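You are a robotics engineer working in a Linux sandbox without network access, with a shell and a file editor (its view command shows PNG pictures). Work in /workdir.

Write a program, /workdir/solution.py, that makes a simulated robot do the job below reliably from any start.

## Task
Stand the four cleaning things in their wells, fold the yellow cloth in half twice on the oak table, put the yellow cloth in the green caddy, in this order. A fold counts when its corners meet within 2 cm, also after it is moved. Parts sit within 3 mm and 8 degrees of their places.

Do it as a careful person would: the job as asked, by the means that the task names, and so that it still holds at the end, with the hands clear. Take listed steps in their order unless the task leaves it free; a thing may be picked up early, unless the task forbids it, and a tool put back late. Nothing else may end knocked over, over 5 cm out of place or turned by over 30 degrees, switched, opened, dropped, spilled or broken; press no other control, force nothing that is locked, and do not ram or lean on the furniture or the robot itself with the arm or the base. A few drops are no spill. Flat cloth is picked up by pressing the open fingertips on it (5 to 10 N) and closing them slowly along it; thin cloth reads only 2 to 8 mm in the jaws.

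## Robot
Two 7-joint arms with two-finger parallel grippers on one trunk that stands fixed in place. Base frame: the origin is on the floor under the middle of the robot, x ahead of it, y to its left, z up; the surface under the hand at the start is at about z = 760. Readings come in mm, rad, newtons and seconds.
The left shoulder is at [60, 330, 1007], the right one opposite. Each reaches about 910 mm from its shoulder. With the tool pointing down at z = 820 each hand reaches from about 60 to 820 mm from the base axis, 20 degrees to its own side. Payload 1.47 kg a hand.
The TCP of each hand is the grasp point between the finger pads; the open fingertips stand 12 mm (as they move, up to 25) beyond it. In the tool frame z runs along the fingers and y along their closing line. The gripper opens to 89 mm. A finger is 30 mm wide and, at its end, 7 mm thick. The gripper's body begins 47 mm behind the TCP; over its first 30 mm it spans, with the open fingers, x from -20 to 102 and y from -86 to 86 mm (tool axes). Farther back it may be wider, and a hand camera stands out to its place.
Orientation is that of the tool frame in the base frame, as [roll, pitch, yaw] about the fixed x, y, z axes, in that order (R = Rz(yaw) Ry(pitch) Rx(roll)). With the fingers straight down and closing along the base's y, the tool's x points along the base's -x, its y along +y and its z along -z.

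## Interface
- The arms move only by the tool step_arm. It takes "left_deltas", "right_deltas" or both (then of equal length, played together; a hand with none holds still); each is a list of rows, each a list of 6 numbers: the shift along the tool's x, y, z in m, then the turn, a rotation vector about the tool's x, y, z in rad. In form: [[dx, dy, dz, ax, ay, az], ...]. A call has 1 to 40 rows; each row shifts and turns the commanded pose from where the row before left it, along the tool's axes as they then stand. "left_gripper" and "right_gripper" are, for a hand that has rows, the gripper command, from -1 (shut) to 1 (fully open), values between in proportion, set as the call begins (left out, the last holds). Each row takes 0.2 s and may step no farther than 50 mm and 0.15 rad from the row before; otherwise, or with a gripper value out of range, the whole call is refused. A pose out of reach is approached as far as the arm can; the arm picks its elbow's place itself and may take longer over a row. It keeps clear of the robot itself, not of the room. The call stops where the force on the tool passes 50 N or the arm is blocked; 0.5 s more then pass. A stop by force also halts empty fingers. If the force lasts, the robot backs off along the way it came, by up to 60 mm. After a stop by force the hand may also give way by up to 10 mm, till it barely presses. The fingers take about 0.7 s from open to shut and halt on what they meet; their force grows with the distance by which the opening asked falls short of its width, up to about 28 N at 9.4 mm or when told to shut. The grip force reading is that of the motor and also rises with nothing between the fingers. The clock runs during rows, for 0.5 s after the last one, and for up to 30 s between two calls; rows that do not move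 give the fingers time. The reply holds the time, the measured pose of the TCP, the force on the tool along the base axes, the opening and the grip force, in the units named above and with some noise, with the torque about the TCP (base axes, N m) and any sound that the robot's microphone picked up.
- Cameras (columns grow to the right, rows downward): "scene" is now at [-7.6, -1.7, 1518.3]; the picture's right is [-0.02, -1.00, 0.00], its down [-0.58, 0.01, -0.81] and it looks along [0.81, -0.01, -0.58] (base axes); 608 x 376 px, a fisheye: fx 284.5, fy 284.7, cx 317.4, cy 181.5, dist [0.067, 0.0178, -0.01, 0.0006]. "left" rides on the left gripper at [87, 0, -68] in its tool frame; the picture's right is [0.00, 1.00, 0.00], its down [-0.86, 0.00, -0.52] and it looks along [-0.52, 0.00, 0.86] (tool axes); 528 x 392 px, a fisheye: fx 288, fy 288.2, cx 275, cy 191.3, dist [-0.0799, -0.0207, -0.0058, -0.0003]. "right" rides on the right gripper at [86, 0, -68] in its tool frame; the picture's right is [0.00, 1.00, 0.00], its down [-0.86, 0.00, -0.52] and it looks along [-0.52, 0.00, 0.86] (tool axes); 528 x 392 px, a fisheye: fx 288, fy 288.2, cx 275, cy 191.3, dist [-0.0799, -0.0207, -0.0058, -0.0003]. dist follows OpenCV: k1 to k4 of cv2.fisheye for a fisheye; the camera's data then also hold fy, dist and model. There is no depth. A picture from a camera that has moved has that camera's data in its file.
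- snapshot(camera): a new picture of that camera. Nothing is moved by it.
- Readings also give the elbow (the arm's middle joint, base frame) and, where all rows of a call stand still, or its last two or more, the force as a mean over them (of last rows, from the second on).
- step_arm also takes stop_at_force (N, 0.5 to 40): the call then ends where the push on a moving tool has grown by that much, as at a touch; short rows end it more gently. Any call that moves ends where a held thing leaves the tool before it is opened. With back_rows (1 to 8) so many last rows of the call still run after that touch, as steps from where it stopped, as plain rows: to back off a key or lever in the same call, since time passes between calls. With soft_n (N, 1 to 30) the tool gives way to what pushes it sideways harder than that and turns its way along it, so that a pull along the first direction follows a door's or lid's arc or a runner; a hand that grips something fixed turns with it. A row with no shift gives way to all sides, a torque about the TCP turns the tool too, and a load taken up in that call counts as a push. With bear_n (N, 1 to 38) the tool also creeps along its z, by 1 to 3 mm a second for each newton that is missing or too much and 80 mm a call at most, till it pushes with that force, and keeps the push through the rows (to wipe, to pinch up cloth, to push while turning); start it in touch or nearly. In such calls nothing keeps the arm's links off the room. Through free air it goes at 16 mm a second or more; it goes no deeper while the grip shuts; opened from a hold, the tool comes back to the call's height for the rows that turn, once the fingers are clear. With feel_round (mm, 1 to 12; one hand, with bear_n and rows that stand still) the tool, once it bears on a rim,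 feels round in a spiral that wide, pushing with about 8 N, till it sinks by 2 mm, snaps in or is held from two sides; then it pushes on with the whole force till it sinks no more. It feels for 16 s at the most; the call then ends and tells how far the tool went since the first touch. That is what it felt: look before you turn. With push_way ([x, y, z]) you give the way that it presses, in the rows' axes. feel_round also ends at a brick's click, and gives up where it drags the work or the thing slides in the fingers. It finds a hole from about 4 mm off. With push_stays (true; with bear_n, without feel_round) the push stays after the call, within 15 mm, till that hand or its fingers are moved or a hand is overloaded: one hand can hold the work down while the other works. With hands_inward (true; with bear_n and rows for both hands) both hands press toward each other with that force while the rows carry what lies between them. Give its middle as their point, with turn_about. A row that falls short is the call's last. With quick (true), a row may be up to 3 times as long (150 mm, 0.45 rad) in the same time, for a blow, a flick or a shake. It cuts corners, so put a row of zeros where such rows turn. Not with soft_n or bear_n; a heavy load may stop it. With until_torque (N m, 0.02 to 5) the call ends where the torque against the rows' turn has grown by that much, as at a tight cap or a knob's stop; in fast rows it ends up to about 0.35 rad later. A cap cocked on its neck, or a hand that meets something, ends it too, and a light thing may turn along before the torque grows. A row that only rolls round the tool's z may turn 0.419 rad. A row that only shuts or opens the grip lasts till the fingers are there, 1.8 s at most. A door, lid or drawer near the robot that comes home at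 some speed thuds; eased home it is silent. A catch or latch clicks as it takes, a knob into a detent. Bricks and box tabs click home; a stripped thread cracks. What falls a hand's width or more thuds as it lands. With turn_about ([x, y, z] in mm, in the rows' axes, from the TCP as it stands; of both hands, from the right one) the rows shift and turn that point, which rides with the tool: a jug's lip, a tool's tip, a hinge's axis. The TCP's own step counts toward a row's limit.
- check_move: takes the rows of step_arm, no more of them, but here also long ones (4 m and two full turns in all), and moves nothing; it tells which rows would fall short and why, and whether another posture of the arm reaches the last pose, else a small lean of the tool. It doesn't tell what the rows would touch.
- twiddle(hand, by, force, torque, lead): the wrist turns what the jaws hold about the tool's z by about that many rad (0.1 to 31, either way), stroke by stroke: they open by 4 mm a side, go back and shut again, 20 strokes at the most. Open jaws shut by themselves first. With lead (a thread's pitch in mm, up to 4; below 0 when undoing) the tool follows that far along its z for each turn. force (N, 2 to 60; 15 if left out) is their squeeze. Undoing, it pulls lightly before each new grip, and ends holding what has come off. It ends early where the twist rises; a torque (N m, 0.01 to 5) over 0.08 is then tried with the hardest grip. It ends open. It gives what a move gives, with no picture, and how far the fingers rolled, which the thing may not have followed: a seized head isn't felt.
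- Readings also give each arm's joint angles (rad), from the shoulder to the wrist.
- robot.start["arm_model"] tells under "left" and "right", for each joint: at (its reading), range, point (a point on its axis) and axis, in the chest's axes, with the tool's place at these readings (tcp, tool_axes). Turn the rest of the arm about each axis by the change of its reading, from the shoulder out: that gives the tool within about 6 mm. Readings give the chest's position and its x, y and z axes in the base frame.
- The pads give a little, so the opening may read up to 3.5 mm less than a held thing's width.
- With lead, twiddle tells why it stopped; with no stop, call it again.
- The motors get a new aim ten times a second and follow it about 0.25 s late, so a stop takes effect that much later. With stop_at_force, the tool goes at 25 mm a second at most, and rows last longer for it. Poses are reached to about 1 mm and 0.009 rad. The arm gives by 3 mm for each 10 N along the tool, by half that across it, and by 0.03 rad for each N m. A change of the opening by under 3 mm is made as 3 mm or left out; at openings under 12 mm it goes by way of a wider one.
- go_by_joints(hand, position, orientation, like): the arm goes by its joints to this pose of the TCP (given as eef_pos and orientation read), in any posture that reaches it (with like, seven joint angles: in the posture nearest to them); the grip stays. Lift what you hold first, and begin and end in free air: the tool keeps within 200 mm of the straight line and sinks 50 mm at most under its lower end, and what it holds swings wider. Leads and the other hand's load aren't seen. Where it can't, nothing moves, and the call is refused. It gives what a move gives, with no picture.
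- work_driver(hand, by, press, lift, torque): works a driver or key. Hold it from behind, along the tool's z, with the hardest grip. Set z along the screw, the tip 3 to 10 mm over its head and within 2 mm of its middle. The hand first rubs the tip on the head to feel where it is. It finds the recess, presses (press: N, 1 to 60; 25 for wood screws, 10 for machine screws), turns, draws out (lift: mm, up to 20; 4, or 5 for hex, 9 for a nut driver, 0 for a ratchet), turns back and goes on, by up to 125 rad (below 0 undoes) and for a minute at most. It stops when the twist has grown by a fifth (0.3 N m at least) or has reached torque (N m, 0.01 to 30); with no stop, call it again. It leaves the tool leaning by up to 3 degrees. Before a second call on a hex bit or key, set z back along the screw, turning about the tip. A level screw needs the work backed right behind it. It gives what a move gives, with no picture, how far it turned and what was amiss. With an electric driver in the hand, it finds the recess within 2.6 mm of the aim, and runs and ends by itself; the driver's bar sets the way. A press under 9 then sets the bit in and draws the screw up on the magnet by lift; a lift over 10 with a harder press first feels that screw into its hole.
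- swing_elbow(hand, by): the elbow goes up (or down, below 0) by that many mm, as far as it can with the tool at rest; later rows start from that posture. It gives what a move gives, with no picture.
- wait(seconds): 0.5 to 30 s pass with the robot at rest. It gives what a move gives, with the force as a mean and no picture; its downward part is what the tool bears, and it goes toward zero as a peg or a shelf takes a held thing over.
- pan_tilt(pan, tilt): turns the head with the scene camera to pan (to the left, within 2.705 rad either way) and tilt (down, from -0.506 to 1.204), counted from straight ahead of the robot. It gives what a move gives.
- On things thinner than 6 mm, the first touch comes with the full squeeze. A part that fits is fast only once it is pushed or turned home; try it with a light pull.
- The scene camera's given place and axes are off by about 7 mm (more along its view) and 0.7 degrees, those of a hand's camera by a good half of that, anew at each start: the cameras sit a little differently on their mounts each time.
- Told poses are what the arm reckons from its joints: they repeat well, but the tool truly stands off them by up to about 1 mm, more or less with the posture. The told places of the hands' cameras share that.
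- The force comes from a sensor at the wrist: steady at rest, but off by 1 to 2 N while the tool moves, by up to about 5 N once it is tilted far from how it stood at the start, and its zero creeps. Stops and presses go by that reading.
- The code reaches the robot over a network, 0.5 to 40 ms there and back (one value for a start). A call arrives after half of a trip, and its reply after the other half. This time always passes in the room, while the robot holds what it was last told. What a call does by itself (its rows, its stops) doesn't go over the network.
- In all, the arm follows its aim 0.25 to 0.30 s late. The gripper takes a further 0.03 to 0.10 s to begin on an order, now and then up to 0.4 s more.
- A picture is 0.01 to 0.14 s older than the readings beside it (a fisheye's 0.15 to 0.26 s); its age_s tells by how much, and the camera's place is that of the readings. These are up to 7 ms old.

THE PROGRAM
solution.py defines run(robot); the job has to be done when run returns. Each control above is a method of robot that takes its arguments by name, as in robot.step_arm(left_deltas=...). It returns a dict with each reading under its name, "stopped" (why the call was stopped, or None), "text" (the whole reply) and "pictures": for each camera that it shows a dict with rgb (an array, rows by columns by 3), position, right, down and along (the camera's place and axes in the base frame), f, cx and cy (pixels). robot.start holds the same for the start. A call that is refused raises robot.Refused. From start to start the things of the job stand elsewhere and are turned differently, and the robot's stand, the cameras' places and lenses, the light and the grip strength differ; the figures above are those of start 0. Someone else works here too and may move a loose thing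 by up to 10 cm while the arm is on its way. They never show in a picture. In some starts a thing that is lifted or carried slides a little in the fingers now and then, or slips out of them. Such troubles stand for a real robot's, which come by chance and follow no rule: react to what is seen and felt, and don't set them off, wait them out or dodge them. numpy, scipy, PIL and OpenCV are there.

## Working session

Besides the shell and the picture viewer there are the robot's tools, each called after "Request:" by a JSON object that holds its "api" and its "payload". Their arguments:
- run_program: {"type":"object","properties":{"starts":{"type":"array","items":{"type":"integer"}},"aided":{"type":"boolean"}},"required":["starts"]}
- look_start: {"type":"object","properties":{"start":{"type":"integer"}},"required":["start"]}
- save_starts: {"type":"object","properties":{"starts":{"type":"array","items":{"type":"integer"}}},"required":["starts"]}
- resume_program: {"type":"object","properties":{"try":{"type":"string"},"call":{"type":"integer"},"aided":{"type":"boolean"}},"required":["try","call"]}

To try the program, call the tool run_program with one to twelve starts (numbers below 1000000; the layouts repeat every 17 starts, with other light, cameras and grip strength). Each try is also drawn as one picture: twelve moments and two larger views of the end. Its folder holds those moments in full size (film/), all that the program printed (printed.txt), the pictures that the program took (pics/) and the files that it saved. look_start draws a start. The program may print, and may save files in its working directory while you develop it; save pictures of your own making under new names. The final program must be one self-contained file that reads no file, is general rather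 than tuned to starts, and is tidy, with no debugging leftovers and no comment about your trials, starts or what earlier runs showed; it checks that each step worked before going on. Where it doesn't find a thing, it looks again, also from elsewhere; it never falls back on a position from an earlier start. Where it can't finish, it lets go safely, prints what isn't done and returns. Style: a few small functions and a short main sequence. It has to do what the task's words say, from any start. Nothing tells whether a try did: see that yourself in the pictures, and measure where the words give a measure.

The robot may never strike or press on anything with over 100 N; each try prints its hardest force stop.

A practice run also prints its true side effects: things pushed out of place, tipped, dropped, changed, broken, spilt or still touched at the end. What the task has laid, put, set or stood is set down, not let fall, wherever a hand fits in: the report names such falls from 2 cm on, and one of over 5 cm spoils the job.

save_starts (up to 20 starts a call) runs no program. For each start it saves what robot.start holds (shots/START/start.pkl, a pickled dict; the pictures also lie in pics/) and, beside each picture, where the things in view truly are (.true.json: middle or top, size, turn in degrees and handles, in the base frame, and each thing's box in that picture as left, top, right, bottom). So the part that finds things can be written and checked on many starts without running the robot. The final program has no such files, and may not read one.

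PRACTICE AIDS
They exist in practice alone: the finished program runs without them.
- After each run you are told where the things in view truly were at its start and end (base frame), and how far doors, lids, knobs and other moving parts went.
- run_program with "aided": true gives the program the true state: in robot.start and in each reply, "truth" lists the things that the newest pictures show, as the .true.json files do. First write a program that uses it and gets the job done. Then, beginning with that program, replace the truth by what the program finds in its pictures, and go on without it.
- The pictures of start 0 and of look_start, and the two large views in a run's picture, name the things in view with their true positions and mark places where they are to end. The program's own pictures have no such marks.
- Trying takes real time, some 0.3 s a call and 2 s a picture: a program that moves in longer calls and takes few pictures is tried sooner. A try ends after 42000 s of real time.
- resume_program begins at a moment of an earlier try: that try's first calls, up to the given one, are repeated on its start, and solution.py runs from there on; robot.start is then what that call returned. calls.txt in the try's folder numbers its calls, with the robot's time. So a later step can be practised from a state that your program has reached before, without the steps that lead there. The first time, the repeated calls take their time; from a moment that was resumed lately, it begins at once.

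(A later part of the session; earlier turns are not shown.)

```bash
cd /workdir && cat src/p1.py src/p2.py
```

```text
"""Stand the cleaning things in their wells, fold the cloth twice and lay it in the caddy.

Lengths are in mm and angles in rad, in the robot's base frame. A hand pose is the vector
(x, y, z, yaw, lean x, lean y); at yaw 0 the hand's camera is on the side toward the robot.
"""
import contextlib
import copy
import itertools
from collections import namedtuple

import cv2
import numpy as np
from numpy import pi
from numpy.linalg import norm
from scipy.optimize import least_squares
from scipy.spatial.transform import Rotation

LEFT, RIGHT = BOTH = ('left', 'right')
SHOULDER = {LEFT: np.array([60., 330, 1007]), RIGHT: np.array([60., -330, 1007])}
CAMERA = np.array([87., 0, -68])     # in the tool's axes
TIP = 24.5                           # the shut fingertips, beyond the TCP
TABLE, TRAY, RIM = 760., 764., 786.  # heights of the table, the caddy's floor and its rim
WELL_ROW = -94.4                     # along the caddy, from its middle

# grip: height of the grip; well: place across the caddy; profile: (height, radius);
# marks: (height, colours seen there), the first one on the top.
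Item = namedtuple('Item', 'name grip well profile marks')
ITEMS = (
    Item('lens brush', 53, -77.2, ((0, 8.8), (1, 9), (40, 8.8), (60, 7), (72, 9.8), (80, 10.5), (87, 8.3), (90, 4.5)),
         ((88, 'dark'), (76, 'dark'), (40, 'red'), (25, 'red'), (10, 'red'))),
    Item('swab tube', 62, -36.4, ((0, 11.8), (1, 12), (74, 12), (75, 12.5), (86, 12.5), (88, 11.5)),
         ((88, 'orange'), (82, 'orange'), (68, 'white'), (40, 'white orange'), (7, 'white'))),
    Item('alcohol bottle', 56, 11.6, ((0, 13.7), (3, 15), (60, 15), (70, 9.5), (89, 9.5), (90, 9.2)),
         ((90, 'white'), (83, 'white'), (55, 'teal brown'), (30, 'teal brown'), (6, 'brown'))),
    Item('screen spray', 78, 66.4, ((0, 17.3), (2, 18), (84, 18), (92, 9.5), (114, 9.5), (116, 8.5)),
         ((116, 'blue'), (106, 'blue'), (76, 'white'), (40, 'white blue'), (7, 'white'))),
)


class Failed(Exception):
    """A step did not work."""


# ---------------------------------------------------------------- geometry

def unit(v):
    return np.asarray(v, float) / norm(v)


def angle(v):
    return np.arctan2(v[1], v[0])


def heading(a):
    return np.stack([np.cos(a), np.sin(a)], -1)


def turned(v, a):
    return np.asarray(v, float) @ np.array([heading(a), heading(a + pi / 2)])


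def wrap(a, low=-pi, period=2 * pi):
    return (a - low) % period + low


def at_height(xy, z):
    xy = np.asarray(xy, float)
    return np.concatenate([xy, (0 * xy[..., 0] + z)[..., None]], -1)


def grid(centre, half, step=1.):
    """The points of a square, indexed by x and y."""
    s = np.arange(-half, half + step / 2, step)
    return np.stack(np.meshgrid(centre[0] + s, centre[1] + s, indexing='ij'), -1)


def peak(score):
    return np.unravel_index(score.argmax(), score.shape)


# ---------------------------------------------------------------- seeing

def colour_masks(rgb):
    """Sorts pixels by their channels' ratios and by their brightness against the table's."""
    r, g, b = cv2.split(cv2.GaussianBlur(rgb, (0, 0), .8) + 2)
    wood = (g < .58 * r) & (b < .36 * g)
    light = np.maximum(r, b) / (np.median(r[wood]) if wood.any() else 90)
    g, b = g / r, b / g
    return dict(
        wood=wood, red=(g < np.where(b > .6, .45, .3)) & (b > .3), orange=(g > .35) & (g < .7) & (b > .2) & (light > .65),
        brown=(g < np.where(b < .6, 1.1, .62)) & (light < .64),
        white=(g > .57) & (g < 1.15) & (b > .62) & (b < 1.25) & (light > .5),
        dark=(g > .55) & (g < 1.2) & (b > .6) & (light < .62) & (light > .06),
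        blue=(g > .9) & (b > 1.25), teal=(g > 1.05) & (b > .8) & (b < 1.3),
        green=(g > 1.2) & (b < .9), yellow=(g > .64) & (g < 1.1) & (b < np.where(light > .62, .55, .42)))


class View:
    """A picture of a hand's camera with that camera's place."""

    def __init__(self, picture, opening):
        self.rgb = picture['rgb'].astype(np.float32)
        self.place = np.array(picture['position'], float)
        u, _, v = np.linalg.svd(np.column_stack([picture[k] for k in ('right', 'down', 'along')]))
        self.axes = u @ v
        self.focal = np.array([picture['f'], picture['fy']])
        self.centre = np.array([picture['cx'], picture['cy']])
        self.angles = np.linspace(0, 1.05, 500)
        self.radii = self.angles * np.polyval([*picture['dist'][::-1], 1], self.angles ** 2)
        rows, columns = np.indices(self.rgb.shape[:2])
        below, aside = rows - self.centre[1] - 28, abs(columns - self.centre[0])
        fingers = (aside < 16 + 1.3 * opening + .6 * below) & ((aside > 1.1 * opening - 8) | (below > 70))
        self.clear = np.uint8(~((below > 0) & fingers | (below > 105)))
        self.masks = colour_masks(self.rgb)
        smooth = cv2.GaussianBlur(self.rgb, (0, 0), .6) + 4
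        self.tone = np.dstack([smooth / smooth.sum(2, keepdims=True), .2 * np.log(smooth.sum(2))])

    def hide(self, points):
        """Leaves out what lies behind these points."""
        cv2.fillConvexPoly(self.clear, cv2.convexHull(np.int32(self.pixels(points).clip(-2000, 2000))), 0)

    def corrected(self, mount):
        """The view with the camera shifted and turned on its mount."""
        view = copy.copy(self)
        view.place = self.place + self.axes @ mount[:3]
        view.axes = self.axes @ Rotation.from_rotvec(mount[3:] / 300).as_matrix()
        return view

    def pixels(self, points):
        v = (points - self.place) @ self.axes
        r = np.hypot(v[..., 0], v[..., 1]) + 1e-9
        bent = np.interp(np.arctan2(r, v[..., 2]), self.angles, self.radii, right=9)
        return v[..., :2] * (bent / r)[..., None] * self.focal + self.centre

    def on_table(self, pixels):
        w = (pixels - self.centre) / self.focal
        r = norm(w, axis=-1, keepdims=True) + 1e-9
        a = np.interp(r, self.radii, self.angles)
        ray = np.concatenate([w * np.sin(a) / r, np.cos(a)], -1) @ self.axes.T
        return self.place[:2] + ray[..., :2] * (TABLE - self.place[2]) / ray[..., 2:]

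    def sample(self, image, points):
        """The values of an image of this view at a two-dimensional array of points."""
        return cv2.remap(np.float32(image), np.float32(self.pixels(points)), None, cv2.INTER_LINEAR)

    def colour(self, names):
        """The mask of the unhidden pixels that have one of the named colours."""
        return np.any([self.masks[name] for name in names.split()], 0) * self.clear

    def map(self, names, xy, z):
        """Where, of a grid of places at one height, the named colours are seen."""
        return self.sample(self.colour(names), at_height(xy, z))


def grain_matches(a, b, centre, half=200):
    """Pairs of pixels at which two views show the same grain of the table."""
    xy = grid(centre, half)
    bare = a.map('wood', xy, TABLE) * b.map('wood', xy, TABLE)
    grain = [v.sample(v.rgb[..., :2].sum(2), at_height(xy, TABLE)) for v in (a, b)]
    grain = [cv2.GaussianBlur(g, (0, 0), 1) / (cv2.GaussianBlur(g, (0, 0), 8) + 5) for g in grain]
    pairs = []
    for i, j in itertools.product(range(40, 2 * half - 40, 24), repeat=2):
        patch = np.s_[i - 24:i + 25, j - 24:j + 25]
        if bare[patch].mean() > .93:
            score = cv2.matchTemplate(grain[1][i - 40:i + 41, j - 40:j + 41], grain[0][patch], cv2.TM_CCOEFF_NORMED)
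            if score.max() > .7:
                pairs.append([a.pixels(at_height(xy[i, j], TABLE)),
                              b.pixels(at_height(xy[i, j] + peak(score) - 16, TABLE))])
    return np.reshape(pairs, (-1, 2, 2))


def fit_mount(views, centre):
    """The error of a camera's mount that makes its views agree on the table's grain."""
    matches = [(a, b, grain_matches(a, b, centre)) for a, b in itertools.combinations(views, 2)]

    def misfit(mount):
        apart = [a.corrected(mount).on_table(m[:, 0]) - b.corrected(mount).on_table(m[:, 1]) for a, b, m in matches]
        return np.concatenate([np.concatenate(apart).ravel(), mount / 4])
    return least_squares(misfit, np.zeros(6), loss='soft_l1', f_scale=.7).x


def edge_strength(view, points, normals, weights, shifts):
    """For each shift of an outline, how strongly the picture changes across it."""
    points = points + at_height(shifts.reshape(-1, 1, 2), 0)
    inner, outer = (view.sample(view.rgb, points + at_height(side * normals, 0)) for side in (-.7, .7))
    change = np.sqrt(norm((inner - outer) * [.6, .8, 1.4], axis=2) + 4)
    return (change @ weights).reshape(shifts.shape[:-1])


def silhouette(view, item, foot):
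    """Points and outward normals of the outline that an upright item shows to a view."""
    height, radius = np.transpose(item.profile)
    z = np.unique(np.r_[np.arange(0, height[-1], 2.), height])
    r, z = np.interp(z, height, radius), z + foot[2]
    scale = (view.place[2] - foot[2]) / (view.place[2] - z)
    middles, radii = (foot - view.place)[:2] * scale[:, None], r * scale
    around = heading(np.linspace(0, 2 * pi, 72, endpoint=False))
    rings = middles[:, None] + radii[:, None, None] * around
    ring, k = np.nonzero((norm(rings[:, :, None] - middles, axis=3) > radii - .02).all(2))
    return at_height(foot[:2] + r[ring, None] * around[k], z[ring]), around[k]


def radius_of(item, height):
    return np.interp(height, *np.transpose(item.profile))


def width_of(item):
    return 2 * item.profile[1][1]


def likeness(view, item, xy, base):
    """For a grid of places, how well a view shows the item's colours there, set off from both sides."""
    toward = view.place[:2] - xy
    toward /= norm(toward, axis=2, keepdims=True) + 1e-9
    aside, marks = turned(toward, pi / 2), []
    for k, (z, names) in enumerate(item.marks):
        r = radius_of(item, z)
        front = xy + (k > 0) * r * toward
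        on, *beside = (view.sample(view.tone, at_height(front + side * max(r + 7, 15) * aside, base + z))
                       for side in (0, 1, -1))
        contrast = norm(beside - on, axis=3).min(0)
        mark = view.map(names, front, base + z) * (contrast / .14).clip(0, 1)
        marks.append(.6 * mark + .4 * cv2.dilate(mark, None))
    ground = np.maximum(*(view.map('wood orange', xy + side * aside, base) for side in (26, -26)))
    return cv2.GaussianBlur(marks[0] ** .5 * np.mean(marks[1:], 0) ** 1.5 * (1 + np.maximum(ground, base > TABLE)) / 2, (0, 0), 1)


def fit_item(views, item, foot, up_to=120, half=8):
    """The foot of an upright item, refined on its outline up to a height."""
    for shifts in (grid((0, 0), half, .8), grid((0, 0), 1.2, .1)):
        outlines = [silhouette(view, item, foot) for view in views]
        strength = sum(edge_strength(view, points, normals, points[:, 2] < foot[2] + up_to, shifts)
                       for view, (points, normals) in zip(views, outlines))
        foot = foot + at_height(shifts[peak(strength)], 0)
    return foot


def find_item(views, item, centre, half, caddy):
    """The foot of an item that stands on the table or on the caddy within a square, or None."""
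    xy = grid(centre, half, 2)
    base = caddy.floor(xy)
    scores = [likeness(view, item, xy, base) for view in views]
    best = peak(np.sum(np.power(scores, 3), 0))
    seen = [view for view, score in zip(views, scores) if score[best] > .42]
    return fit_item(seen, item, at_height(xy[best], base[best])) if seen else None


def colour_bands(view, item, tcp, heights):
    """How the colour changes along the held item, for each of the heights at which it may be gripped."""
    z = item.profile[-1][0] - np.arange(4, 62)
    front = at_height(tcp[:2] + np.outer(radius_of(item, z), unit((view.place - tcp)[:2])), tcp[2] + z)
    return np.diff(view.sample(cv2.blur(view.tone, (15, 3)), front - np.outer(heights, [0, 0, 1])[:, None]), axis=1)


def grip_height(view, item, tcp, bands):
    """The height at which the item is held now; it may have slid in the jaws since it showed these bands."""
    heights = item.grip + np.arange(-4, 42, .5)
    return heights[(bands * colour_bands(view, item, tcp, heights)).sum((1, 2)).argmax()]


def lying_parts(item, way):
    """Weights, on a grid around a lying item's grip, for its shape against its surroundings, its cap and its body."""
    length = item.profile[-1][0]
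    z, aside = np.moveaxis(turned(grid((0, 0), 90, 2), -way) + [item.grip, 0], -1, 0)
    out = np.maximum(abs(aside) - radius_of(item, z), abs(z - length / 2) - length / 2)
    inside, around, cap, body = (np.float32(part / part.sum()) for part in (
        out < 0, (out > 1) & (out < 8), (out < -2) & (z > length - 14), (out < -2) & (z < 55)))
    return inside - around, cap, body


def find_fallen(views, item, centre, half, caddy):
    """Where within a square an item lies on its side, by its grip, and which way its top points; or None."""
    def share(masks, points):
        seen = sum(view.sample(view.clear, points) for view in views)
        return sum(view.sample(mask * view.clear, points) for view, mask in zip(views, masks)) / np.maximum(seen, 1)
    things = [~(m['yellow'] | m['green'] & ~m['teal'] | m['wood'] & ~m['orange']) for m in (view.masks for view in views)]
    dark, cap, body = ([view.colour(names) for view in views] for names in ('dark', item.marks[0][1], item.marks[3][1]))
    xy, ways, scores = grid(centre, half + 90, 2), np.arange(0, 2 * pi, .08), 0
    for base in (TRAY, RIM - 4):
        points = at_height(xy, base + width_of(item) / 2)
        images = share(things, points) - share(dark, points) * caddy.on_foam(xy), share(cap, points), share(body, points)
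        fits = np.array([[cv2.matchTemplate(*pair, cv2.TM_CCORR) for pair in zip(images, lying_parts(item, way))] for way in ways])
        scores = np.maximum(scores, fits[:, 0] * (fits[:, 1] / .8).clip(0, 1) * (fits[:, 2] + .5).clip(0, 1))
    k, i, j = peak(scores)
    return (grid(centre, half, 2)[i, j], ways[k]) if scores[k, i, j] > .46 else None


class Caddy(namedtuple('Caddy', 'middle yaw')):
    """The caddy's place; its yaw points from the wells to the tray."""

    def point(self, along, across=0.):
        return self.middle + turned(np.stack(np.broadcast_arrays(along, across), -1), self.yaw)

    def well(self, item):
        return self.point(WELL_ROW, item.well)

    def covers(self, xy):
        return (abs(turned(xy - self.middle, -self.yaw)) < [126, 96]).all(-1)

    def on_foam(self, xy):
        return self.covers(xy) & ((xy - self.middle) @ heading(self.yaw) < -66)

    def floor(self, xy):
        """The height of what a thing rests on at these places."""
        return np.select([self.on_foam(xy), self.covers(xy)], [RIM, TRAY], TABLE)

    def walls(self):
        s = np.linspace(-1, 1, 40)
        return np.concatenate([self.point(u, 94 * s) for u in (-124, -66, 124)] + [self.point(124 * s, v) for v in (-94, 94)])

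    def outline(self):
        """Points and outward normals of the wells' mouths and of the foam around them."""
        around, s = heading(np.linspace(0, 2 * pi, 48, endpoint=False)), np.linspace(-.85, .85, 24)
        points = [self.well(item) + (width_of(item) / 2 + .5) * around for item in ITEMS]
        normals = [around] * len(ITEMS)
        for side in (-1, 1):
            points += [self.point(WELL_ROW + 28.4 * side, 92 * s), self.point(WELL_ROW + 28 * s, 92.4 * side)]
            normals += [heading(self.yaw + a + 0 * s) for a in (0, pi / 2)]
        return at_height(np.concatenate(points), RIM), np.concatenate(normals)


def fit_caddy(views, caddy, half):
    """The caddy's place, refined on the edges that the views show."""
    for half, step in ((half, 1), (1.6, .2)):
        shifts, points = grid((0, 0), half, step), caddy.outline()[0]
        seen = [view.sample(cv2.erode(view.clear, np.ones((9, 9))), points[None])[0] for view in views]
        turns = [Caddy(caddy.point(WELL_ROW) - WELL_ROW * heading(yaw), yaw)
                 for yaw in caddy.yaw + np.arange(-4, 5) * step / 90]
        strength = np.array([sum(edge_strength(view, *c.outline(), weights, shifts)
                                 for view, weights in zip(views, seen)) for c in turns])
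        k, i, j = peak(strength)
        caddy = Caddy(turns[k].middle + shifts[i, j], turns[k].yaw)
    return caddy


def find_caddy(views, centre, half, yaws=np.arange(0, 2 * pi, .05)):
    """The caddy with its middle within a square, or None. A part of it may be hidden."""
    xy, local = grid(centre, half + 172, 4), grid((0, 0), 172, 4)
    green, dark, yellow = (np.mean([v.map(c, xy, RIM) for v in views], 0) for c in ('green', 'dark', 'yellow'))
    foreign = np.mean([v.sample(v.clear, at_height(xy, RIM)) for v in views], 0) - green - dark - yellow
    scores = []
    for yaw in yaws:
        inside, foam = Caddy(0, yaw).covers(local), Caddy(0, yaw).on_foam(local)
        parts = ((green, 2. * (inside & ~foam) - 1), (dark, .5 * foam), (foreign, -1. * inside))
        scores.append(sum(cv2.matchTemplate(seen, np.float32(part), cv2.TM_CCORR) for seen, part in parts))
    k, i, j = peak(np.array(scores))
    if scores[k][i, j] < 400:
        return None
    return fit_caddy(views, Caddy(grid(centre, half, 4)[i, j], yaws[k]), 11)


# ---------------------------------------------------------------- moving

def pose(point, yaw, lean=(0, 0)):
    return np.array([*point, yaw, *lean], float)


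ACROSS = -1.5 * pi  # the yaw that closes along x with the camera on the right
PARKED = {LEFT: (pose((470, 130, 1000), ACROSS), [-.4, .2, .9, 1.8, -.1, 1.3, -1]),
          RIGHT: (pose((540, -560, 1000), -pi), [.3, .4, -.9, 1.6, .3, 1.3, -.6])}


def tool_axes(q):
    leaning = Rotation.from_rotvec([q[5], -q[4], 0]) * Rotation.from_rotvec([0, 0, q[3]])
    return leaning.as_matrix() @ np.diag([-1., 1, -1])


def pose_of(point, axes, near):
    """The pose with these tool axes, its yaw within half a turn of `near`."""
    lean = axes[:2, 2] / (norm(axes[:2, 2]) + 1e-12) * np.arccos(np.clip(-axes[2, 2], -1, 1))
    return pose(point, wrap(-angle(tool_axes(pose(point, 0, lean)).T @ axes[:, 0]), near - pi), lean)


def raised(q, by):
    return q + [0, 0, by, 0, 0, 0]


def azimuth(hand, point):
    return angle(point[:2] - SHOULDER[hand][:2])


def stretch_of(hand, q):
    """How far the wrist is from the shoulder; the arm allows 645 mm."""
    z = tool_axes(q)[:, 2]
    wrist = q[:3] - 247 * z - SHOULDER[hand]
    return np.hypot(wrist @ z, norm(wrist - (wrist @ z) * z) - 76)


def reaching(hand, point, yaw, lean=(0, 0), part=(0, 0, 0), limit=625):
    """The pose that brings a part of the tool to a point, leaning outward if the arm needs it."""
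    for extra in np.arange(0, 1, .02):
        q = pose(point, yaw, lean + extra * heading(azimuth(hand, point)))
        q[:3] -= tool_axes(q) @ part
        if stretch_of(hand, q) < limit:
            break
    return q


class Arms:
    """The robot with its newest readings. A goal is a dict of poses by hand."""

    def __init__(self, robot):
        self.robot, self.state = robot, robot.start
        self.mounts = {hand: np.zeros(6) for hand in BOTH}

    def read(self, hand, name):
        return np.array(self.state[f'{hand}_{name}'], float)

    def pose(self, hand):
        point = self.read(hand, 'eef_pos')
        roll = self.read(hand, 'joint angles')[6] * (1 if hand == LEFT else -1)
        axes = Rotation.from_euler('xyz', self.read(hand, 'orientation')).as_matrix()
        return pose_of(point, axes, azimuth(hand, point) + roll - pi)

    def step(self, rows, opening=None, **options):
        """Plays rows, given by hand, and returns why they were stopped, or None."""
        for hand in rows:
            options[hand + '_deltas'] = np.array(rows[hand], float).tolist()
            if opening is not None:
                options[hand + '_gripper'] = float(np.clip(opening / 44.4 - 1, -1, 1))
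        self.state = self.robot.step_arm(**options)
        return self.state['stopped']

    def stay(self, hands, count=1, **options):
        return self.step({hand: np.zeros((count, 6)) for hand in hands}, **options)

    def attempt(self, *goals, stride=45, **options):
        """Moves straight from goal to goal and returns why that was stopped, or None."""
        hands = list(goals[0])
        way = [np.array([self.pose(hand) for hand in hands])]
        for goal in goals:
            change = np.array([goal[hand] for hand in hands]) - way[-1]
            count = max(1, *norm(change[:, :3], axis=1) / stride, *norm(change[:, 3:], axis=1) / .125)
            way += list(np.linspace(way[-1], way[-1] + change, int(np.ceil(count)) + 1)[1:])
        rows = np.array([[[*tool_axes(a).T @ (b - a)[:3] / 1000,
                           *Rotation.from_matrix(tool_axes(a).T @ tool_axes(b)).as_rotvec()]
                          for a, b in zip(before, after)] for before, after in zip(way, way[1:])])
        for first in range(0, len(rows), 40):
            if self.step(dict(zip(hands, rows[first:first + 40].swapaxes(0, 1))), **options):
                break
        return self.state['stopped']

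    def move(self, *goals, **options):
        """Moves through the goals, even if a held thing slips out on the way, and makes sure of the last one."""
        def apart(a, b):
            return max(norm((a[hand] - b[hand])[:3]) for hand in b)
        for _ in range(4):
            stopped = self.attempt(*goals, **options)
            if stopped and 'left the tool' not in stopped:
                raise Failed(f'the arm was stopped ({stopped})')
            now = {hand: self.pose(hand) for hand in BOTH}
            if not stopped and apart(now, goals[-1]) < 12:
                return
            while goals[1:] and (not stopped or apart(now, goals[1]) < apart(*goals[:2])):
                goals = goals[1:]
        raise Failed('a place is out of reach')

    def lift(self, hands, by, **options):
        poses = {hand: raised(self.pose(hand), by) for hand in hands}
        self.move({hand: reaching(hand, q[:3], q[3], q[4:], limit=642) for hand, q in poses.items()}, **options)

    def park(self, hand):
        """Takes a hand aside and gives its arm a posture that is far from the joints' ends."""
        q, joints = PARKED[hand]
        orientation = Rotation.from_matrix(tool_axes(q)).as_euler('xyz').tolist()
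        with contextlib.suppress(Failed):
            self.move({hand: q})
        with contextlib.suppress(self.robot.Refused):
            self.state = self.robot.go_by_joints(hand=hand, position=q[:3].tolist(), orientation=orientation, like=joints)

    def look(self, hand):
        self.robot.wait(seconds=.5)
        picture = self.robot.snapshot(camera=hand)['pictures'][hand]
        return View(picture, self.read(hand, 'grip_width')).corrected(self.mounts[hand])


def viewpoint(hand, xy, z, yaw):
    """The pose whose camera looks nearly straight down from this place."""
    return reaching(hand, at_height(xy, z), yaw, -.4 * heading(yaw), CAMERA)


def survey(arms):
    """Looks over the table from four sides with each hand and calibrates the cameras on that."""
    views = {hand: [] for hand in BOTH}
    arms.lift(BOTH, 60, opening=0)
    for x, y, yaw in ((540, 260, -.5), (590, 230, -pi / 2), (620, 320, -pi), (590, 370, -1.45 * pi)):
        arms.move({LEFT: viewpoint(LEFT, (x, y), 1150, yaw), RIGHT: viewpoint(RIGHT, (x, y - 600), 1150, yaw)})
        for hand in BOTH:
            views[hand].append(arms.look(hand))
    for hand in BOTH:
        arms.mounts[hand] = fit_mount(views[hand], (640, SHOULDER[hand][1] * .9))
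    return [view.corrected(arms.mounts[hand]) for hand in BOTH for view in views[hand]]
```

```bash
cd /workdir && cat src/p3.py src/p4.py
```

```text
# ---------------------------------------------------------------- the cleaning things

CRUISE = 920  # a height that clears all four things with room to spare
LOOKOUTS = tuple(itertools.product((520, 700), (420, 220, 20)))


class Bench:
    """What has been seen of the table: its front edge, left side and bare part, the caddy, the items and the cloth."""

    def __init__(self, arms):
        self.arms, self.waiting = arms, list(ITEMS)
        self.edge = self.side = self.bare = self.lane = self.cloth = self.view = self.caddy = self.feet = None

    def look_over(self):
        views = survey(self.arms)
        self.arms.park(RIGHT)
        self.arms.park(LEFT)
        self.edge = table_edge(views, (450, -230), 220, 0)[0]
        self.side = table_edge(views, (self.edge + 160, 450), 220, -pi / 2)[1]
        self.bare = bare_strips(views, self.edge)
        self.cloth = (self.edge + 160, -250)
        self.caddy = find_caddy(views, (580, 100), 260) or self.search_caddy()
        self.feet = {item: find_item(views[:4], item, (620, 300), 320, self.caddy) for item in ITEMS}

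    def look_down(self, xy, z=1110, yaw=-pi):
        """Looks down on a place with the left hand, from nearer to its shoulder if it would have to lean far."""
        while norm(viewpoint(LEFT, xy, z, yaw)[4:] + .4 * heading(yaw)) > .4:
            xy = xy - 10 * heading(azimuth(LEFT, xy))
        self.arms.move({LEFT: viewpoint(LEFT, xy, z, yaw)}, opening=0)
        return self.arms.look(LEFT)

    def search_caddy(self):
        for place in LOOKOUTS:
            caddy = find_caddy([self.look_down(place)], place, 220)
            if caddy:
                return caddy
        raise Failed('the caddy is nowhere to be seen')

    def follow_caddy(self, view, doubt=6):
        """Notes where the caddy is now and tells whether it has been moved."""
        before = self.caddy
        found = find_caddy([view], before.middle, 120, before.yaw + np.arange(-10, 11) * .05) or before
        moved = norm(found.point(WELL_ROW) - before.point(WELL_ROW)) > 20
        if moved or doubt:
            self.caddy = found if moved else fit_caddy([view], before, doubt)
        return moved

    def look_at_caddy(self, yaw=ACROSS):
        view = self.look_down(self.caddy.point(0), yaw=yaw)
        self.follow_caddy(view)
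        return view

    def brink(self, xy):
        """How far a place is from falling off the table."""
        return min(xy[0] - self.edge, self.side - xy[1])

    def others(self, item):
        return {other: foot for other, foot in self.feet.items() if other != item and foot is not None}

    def worth(self, item, q):
        """How good a pose is for holding the item, by the room among the others, the reach and the wrist's turn."""
        turn = abs(q[3] + pi - azimuth(LEFT, q))
        excess = max(0, 100 * (turn - 2.8), *(stretch_of(LEFT, raised(q, by)) - 638 for by in (0, 60)))
        return room_for_hand(q, width_of(item) + 20, self.others(item)) - 3 * excess - 2 * turn

    def best_grip(self, item, xy, z, lean):
        """The best of the poses in which the left hand holds the item at this place with this lean."""
        yaws = azimuth(LEFT, xy) - pi + np.linspace(-2.4, 2.4, 33)
        return max((slanted(xy, z, yaw, lean) for yaw in yaws), key=lambda q: self.worth(item, q))


def slanted(xy, z, yaw, lean):
    """The pose that leans about its closing line, so that its camera rises."""
    return pose((*xy[:2], z), yaw, -lean * heading(yaw))


def room_for_hand(q, opening, feet):
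    """The gap that the hand and its line of sight, coming down to this pose, leave to the items on these feet."""
    gaps = [25]
    for item, foot in feet.items():
        axis = foot + np.outer(np.arange(item.profile[-1][0], -100, -8), [0, 0, 1])
        x, y, z = ((axis - q[:3]) @ tool_axes(q)).T
        across = abs(y) - np.interp(-z, [-25, 0, 40], [opening / 2 + 10, opening / 2 + 25, 86])
        along = np.maximum(-20 - x, x - np.where(z < -38, 105, 20))
        gaps.extend((np.hypot(across.clip(0), along.clip(0)) - width_of(item) / 2)[z < 35])
        gaps.append(np.hypot(x[0] - np.clip(x[0], 0, 60), y[0]) / 2)
    return min(gaps)


def above(q, z):
    """The pose at another height, drawn in toward the left shoulder if the arm needs it."""
    q = raised(q, z - q[2])
    while stretch_of(LEFT, q) > 638:
        q[:2] -= 3 * heading(azimuth(LEFT, q))
    return q


def holds_item(arms):
    return arms.read(LEFT, 'grip_width') > 10


def touch_down(arms, q, **options):
    """Lowers the left hand from above till it touches, and tells whether that is at this pose."""
    arms.move({LEFT: above(q, CRUISE + 30)}, **options)
    if not arms.attempt({LEFT: above(q, q[2] + 28)}, stride=5, stop_at_force=5):
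        arms.attempt({LEFT: raised(q, -8)}, stride=2.5, stop_at_force=3)
    return arms.pose(LEFT)[2] < q[2] + 8


def rise(arms):
    q = arms.pose(LEFT)
    arms.move({LEFT: above(q, q[2] + 60)}, {LEFT: above(q, CRUISE + 30)}, stride=25)


def close_on(arms, item, arrived):
    """Shuts the jaws if the hand has arrived, and tells whether the item is between them; if not, withdraws."""
    if arrived:
        arms.stay([LEFT], opening=0)
        if abs(arms.read(LEFT, 'grip_width') - width_of(item) + 1) < 3:
            return True
        arms.stay([LEFT], opening=width_of(item) + 20)
    rise(arms)
    return False


def set_down(arms, item, q):
    touch_down(arms, q)
    arms.stay([LEFT], opening=width_of(item) + 20)
    rise(arms)


def carry_over(arms, item, start, end):
    """Grips a lying item in one pose and sets it down in another. Tells whether it could be gripped."""
    if not close_on(arms, item, touch_down(arms, start, opening=width_of(item) + 20)):
        return False
    rise(arms)
    if holds_item(arms):
        set_down(arms, item, end)
    return True


def over_fallen(bench, xy, yaw, lean=0):
    """The pose with the fingertips on the table or on the caddy at this place."""
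    z = bench.caddy.floor(xy) + TIP * np.cos(lean) + 15 * np.sin(abs(lean))
    return slanted(xy, z, wrap(yaw, azimuth(LEFT, xy) - 2 * pi), lean)


def roomiest(options, room):
    """Of some lists of poses the one that leaves the most room, with that room."""
    return max(((min(map(room, poses)), poses) for poses in options), key=lambda option: option[0])


def raise_fallen(bench, item, xy, way):
    """Takes the next of three steps: the item is rolled clear, laid into the tray and set on its foot by a slanting hand."""
    def room(q):
        walls = abs(turned(bench.caddy.walls() - q[:2], -q[3])) - [17, width_of(item) / 2 + 19]
        return min(bench.worth(item, q), np.inf if bench.caddy.on_foam(q[:2]) else walls.max(1).min()) - 8 * norm(q[4:])

    def transfer(xy):
        ways = itertools.product((0, pi), (0, .25, -.25, .5), (-28, 0), (0, -5, 5))
        return roomiest(([over_fallen(bench, xy + turned((along, aside), way), way + flip, lean),
                          over_fallen(bench, tray + along * heading(ready), ready + flip, lean)]
                         for flip, lean, along, aside in ways), room)

    def rolling(toward):
        tops = (raised(over_fallen(bench, xy, toward + flip), width_of(item) - 4) for flip in (pi, 0))
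        return roomiest(([pose((*xy + on * heading(toward), q[2]), q[3]) for on in (-8, 30)] for q in tops),
                        lambda q: min(5, bench.worth(item, q)))

    def gain(toward):
        there = xy + 25 * heading(toward)
        return transfer(there)[0] + 2 * min(32, bench.brink(there)) + 3 * rolling(toward)[0]
    arms, tray = bench.arms, bench.caddy.point(40)
    ready = max(azimuth(LEFT, tray) - pi + np.array([-1.5, -1.1, -.7, .7, 1.1, 1.5]),
                key=lambda yaw: bench.worth(item, over_fallen(bench, tray, yaw, 1)) + yaw / 2)
    gap, poses = transfer(xy)
    if norm(xy - tray) < 25 and abs(wrap(way - ready)) < .3:
        carry_over(arms, item, over_fallen(bench, xy, way, 1), bench.best_grip(item, tray, TRAY + item.grip, 1 - pi / 2))
        arms.park(LEFT)
    elif gap < -1 or not carry_over(arms, item, *poses):
        start, end = rolling(max(np.arange(0, 2 * pi, .4), key=gain))[1]
        touch_down(arms, start, opening=0)
        higher = arms.pose(LEFT)[2] - start[2]
        if higher < RIM - TABLE:
            arms.attempt({LEFT: raised(end, higher)}, stride=4, bear_n=6)
        rise(arms)


def look_for(bench, item, place):
    """Looks from three sides. Returns where the item is, or None, and which way it points if it lies."""
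    over = np.array([max(place[0], 500), place[1]])  # keeps the arm clear of the trunk
    views = [bench.look_down(over + 75 * heading(yaw), yaw=yaw) for yaw in (ACROSS, -pi, -pi / 2)]
    for view, (other, foot) in itertools.product(views, bench.others(item).items()):
        view.hide(silhouette(view, other, foot)[0])
    return find_fallen(views, item, place, 180, bench.caddy) or (find_item(views, item, place, 180, bench.caddy), None)


def locate(bench, item):
    """Searches for an item, from where the hand is, and stands it up if it has fallen. Returns its foot."""
    places = [bench.arms.pose(LEFT)[:2], *LOOKOUTS]
    for _ in range(24):
        place = places.pop(0)
        found, way = look_for(bench, item, place)
        if found is not None and bench.brink(found) > -10 and norm(found[:2] - SHOULDER[LEFT][:2]) < 820:
            close = [other for other, foot in bench.others(item).items()
                     if other in bench.waiting and norm(foot[:2] - found[:2]) < 110]
            if norm(found[:2] - place) > 100:
                places.insert(0, found[:2])
            elif way is None:
                return found
            elif close:  # it would be in the hand's way
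                stand_item(bench, close[0])
                places.insert(0, found)
            else:
                bench.look_at_caddy(-pi)
                raise_fallen(bench, item, found, way)
                places = [bench.arms.pose(LEFT)[:2], found, *LOOKOUTS]
        if not places:
            raise Failed(f'the {item.name} is nowhere to be seen')
    raise Failed(f'the {item.name} cannot be stood up')


def pick_item(bench, item):
    """Grips the item where it stands now and lifts it. Returns the hand's lean and the item's colour bands."""
    def grips(lean):
        return [bench.best_grip(item, xy, z + item.grip, lean) for xy, z in ((foot, foot[2]), (bench.caddy.well(item), TRAY))]
    arms = bench.arms
    for _ in range(6):
        if bench.feet[item] is None:
            bench.feet[item] = locate(bench, item)
        foot = bench.feet[item]
        lean = max((0, .15, .3, .45), key=lambda lean: sum(bench.worth(item, q) for q in grips(lean)) - 30 * lean)
        grip = grips(lean)[0]
        arms.move({LEFT: above(grip, CRUISE)}, opening=width_of(item) + 20)
        bench.feet[item] = seen = find_item([arms.look(LEFT)], item, foot, 120, bench.caddy)
        if seen is None or norm(seen - foot) > 8:
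            continue
        grip[:3] += seen - foot
        arms.move({LEFT: above(grip, seen[2] + item.profile[-1][0] + 35)})
        if close_on(arms, item, not arms.attempt({LEFT: grip}, stride=5, stop_at_force=8)):
            view, tcp = arms.look(LEFT), arms.pose(LEFT)[:3]
            arms.move({LEFT: raised(grip, 40)}, {LEFT: above(grip, CRUISE + item.grip)}, stride=30)
            if holds_item(arms):
                return lean, colour_bands(view, item, tcp, [tcp[2] - seen[2]])
        bench.feet[item] = None
    raise Failed(f'the {item.name} cannot be picked up')


def insert_item(bench, item, lean, bands):
    """Lowers the held item into its well, aiming by one picture of both, and lets go. Tells whether that worked.

    An item that does not go in is stood in the tray, to be gripped anew.
    """
    arms, hang = bench.arms, np.array([0, 0, item.grip])

    def carrying(xy, z):
        return {LEFT: above(slanted(xy[:2] + hang[:2], 0, yaw, lean), z + hang[2])}

    def look_past_item(doubt):
        view, tcp = arms.look(LEFT), arms.pose(LEFT)[:3]
        foot = fit_item([view], item, tcp - [*hang[:2], grip_height(view, item, tcp, bands)], 25, doubt - 2)
        view.hide(silhouette(view, item, foot)[0])
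        return bench.follow_caddy(view, doubt), tcp - foot

    for miss in ((0, 0), (0, 0), (1, 0), (0, -1), (-1, 1)):
        yaw = bench.best_grip(item, bench.caddy.well(item), TRAY + item.grip, lean)[3]
        arms.move(carrying(bench.caddy.point(-40), CRUISE))
        hang = look_past_item(6)[1]
        if not holds_item(arms):
            return False
        arms.attempt(*(carrying(bench.caddy.well(item), z) for z in (CRUISE, RIM + 14)), stride=30)
        moved, hang = look_past_item(2)
        aim = bench.caddy.well(item) + turned(miss, yaw)
        if holds_item(arms) and not moved and norm(arms.pose(LEFT)[:2] - aim) < 30:
            deepest = max(TRAY - 5, RIM + 31 - hang[2])  # keeps the fingertips off the rim
            arms.attempt(carrying(aim, RIM + 8), carrying(aim, deepest), stride=2.5, stop_at_force=4)
            if arms.pose(LEFT)[2] < TRAY + hang[2] + 6:
                arms.stay([LEFT], opening=width_of(item) + 14)
                rise(arms)
                return True
        arms.move(carrying(arms.pose(LEFT), CRUISE))
    set_down(arms, item, bench.best_grip(item, bench.caddy.point(40), TRAY + item.grip, lean))
    return False


def in_well(bench, item, enough):
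    """Tells whether the item is seen in its well from any, or all, of three sides."""
    views = (bench.look_at_caddy(yaw) for yaw in (-pi, ACROSS, -pi / 2))
    return enough(likeness(view, item, grid(bench.caddy.well(item), 12, 2), TRAY).max() > .27 for view in views)


def stand_item(bench, item):
    bench.waiting.remove(item)
    for _ in range(4):
        seated = insert_item(bench, item, *pick_item(bench, item))
        if in_well(bench, item, any if seated else all):
            bench.feet[item] = at_height(bench.caddy.well(item), TRAY)
            return
        bench.feet[item] = None
    raise Failed(f'the {item.name} does not stay in its well')


def stand_items(bench):
    """Stands the items in their wells, from the well nearest to the left shoulder outward."""
    while bench.waiting:
        stand_item(bench, min(bench.waiting, key=lambda item: norm(bench.caddy.well(item) - SHOULDER[LEFT][:2])))
    bench.arms.park(LEFT)


# ---------------------------------------------------------------- seeing the cloth

SIDE = 292  # of the cloth
WAY = {LEFT: 1, RIGHT: -1}  # the way round an outline from each hand's far corner toward the robot
Box = namedtuple('Box', 'middle yaw size')


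def outline_in(view, centre, half=280, z=TABLE + 2):
    """The outline of the cloth within a square, counterclockwise, or None."""
    xy = grid(centre, half)
    mask = cv2.morphologyEx(np.uint8(view.map('yellow', xy, z) > .5), cv2.MORPH_OPEN, np.ones((5, 5)))
    contours = cv2.findContours(mask, cv2.RETR_EXTERNAL, cv2.CHAIN_APPROX_NONE)[0]
    contours = [c for c in contours if cv2.contourArea(c) > 10 * half]
    if not contours:
        return None
    columns, rows = max(contours, key=cv2.contourArea)[:, 0].T
    return xy[rows, columns]


def middle_of(outline):
    moments = cv2.moments(np.float32(outline))
    return np.array([moments['m10'], moments['m01']]) / moments['m00']


def outermost(outline, direction):
    return outline[(outline @ heading(direction)).argmax()]


def box_of(outline):
    """The rectangle around an outline; its yaw is that of the side nearest to x."""
    middle, _, degrees = cv2.minAreaRect(np.float32(outline))
    yaw = wrap(np.radians(degrees), -pi / 4, pi / 2)
    return Box(np.array(middle), yaw, np.ptp(turned(outline, -yaw), axis=0))


def outline_from(outline, corner, way, length):
    """The piece of an outline that leaves a corner this way round."""
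    run = outline[(norm(outline - corner, axis=1).argmin() + way * np.arange(90)) % len(outline)]
    return run[norm(run - corner, axis=1) < length]


def side_from(outline, corner, way):
    """A corner set onto the side that leaves it this way round, and that side's direction."""
    run = outline_from(outline, corner, way, 66)[8:]
    along = np.linalg.svd(run - run.mean(0))[2][0]
    along *= np.sign(along @ (run.mean(0) - corner))
    return run.mean(0) + along * (along @ (corner - run.mean(0))), along


def left_corner(outline, way):
    """The near (way -1) or far (way 1) corner of the folded cloth's left side, set onto that side."""
    corner = outermost(outline, (2 - way) * pi / 4)
    return np.array([corner[0], np.median(outline_from(outline, corner, way, 45)[:, 1])])


def near_corners(view, outline):
    """The flat cloth's near corners by hand, each set onto its hem, and the direction away from that hem."""
    corners = {hand: outermost(outline, WAY[hand] * .75 * pi) for hand in BOTH}
    leftward = unit(corners[LEFT] - corners[RIGHT])
    onward, steps = turned(leftward, -pi / 2), np.arange(-7, 7, .25)
    yellowness = cv2.GaussianBlur(view.rgb @ [-.5, 1, -.6], (0, 0), 1)
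    for hand in BOTH:
        hem = corners[hand] - np.outer(np.arange(5, 22), WAY[hand] * leftward)
        across = view.sample(yellowness, at_height(hem + steps[:, None, None] * onward, TABLE + 2)).mean(1)
        corners[hand] = corners[hand] + steps[np.gradient(across).argmax()] * onward
    return corners, turned(unit(corners[LEFT] - corners[RIGHT]), -pi / 2)


def bend_of(outline, corner, way, length):
    """How far the piece of outline that leaves a corner strays from straight, and its direction before it bends."""
    run = outline_from(outline, corner, way, length) - corner
    aside = abs(run @ turned(unit(run[-1]), pi / 2))
    return aside.max(), unit(run[max(aside.argmax(), 14)])


def is_pleated(view, outline, corner, way):
    """Tells by the bends of the hem and the side, and by the shadows, whether a pleat lies next to a corner."""
    start, along = side_from(outline, corner, way)
    xy = start + turned(np.mgrid[10:60, 5:25].T * [1, way], angle(along))
    shade = cv2.GaussianBlur(np.log(view.sample(view.rgb[..., :2].sum(2) + 4, at_height(xy, TABLE + 2))), (0, 0), 2)
    return np.ptp(shade) > .46 or max(bend_of(outline, corner, -way, 44)[0], bend_of(outline, corner, way, 54)[0]) > 6.5


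def has_flap(view, outline):
    """Tells by the shadows within the folded cloth's outline whether a part of it lies turned over."""
    xy = grid(middle_of(outline), 80)
    shade = np.log(cv2.GaussianBlur(view.sample(view.rgb.sum(2), at_height(xy, TABLE + 8)), (0, 0), 1.5) + 1)
    within = cv2.erode(np.uint8(view.map('yellow', xy, TABLE + 2) > .5), np.ones((41, 41)), borderValue=0)
    return np.sum(np.hypot(*np.gradient(shade)) * within > .042) > 300


def heap_corners(outline):
    """The corners at the two ends of the heap's open hem, by the hand that is to take them."""
    middle = middle_of(outline)
    right = outermost(outline, angle(outermost(outline, -2.1) - middle) - .4)
    return {LEFT: outermost(outline, angle(right - middle) + 2.6), RIGHT: right}


def table_edge(views, centre, half, inward):
    """A point of the table's edge that crosses a square, given the direction from it onto the table."""
    xy = centre + turned(grid((0, 0), half), inward)
    wood = sum(view.map('wood', xy, TABLE) for view in views)
    seen = sum(view.sample(view.clear, at_height(xy, TABLE)) for view in views)
    return xy[(np.median(wood / (seen + .1), axis=1) > .5).argmax(), 0] - .5 * heading(inward)


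def bare_strips(views, edge):
    """The values of y at which the table holds nothing but the cloth, as far in as the cloth needs."""
    xy = grid((edge + 150, -280), 440, 2)[152:290]
    bare = np.max([view.map('wood yellow orange', xy, TABLE) for view in views], 0)
    return xy[0, cv2.medianBlur(bare, 5).min(0) > .4, 1]
```

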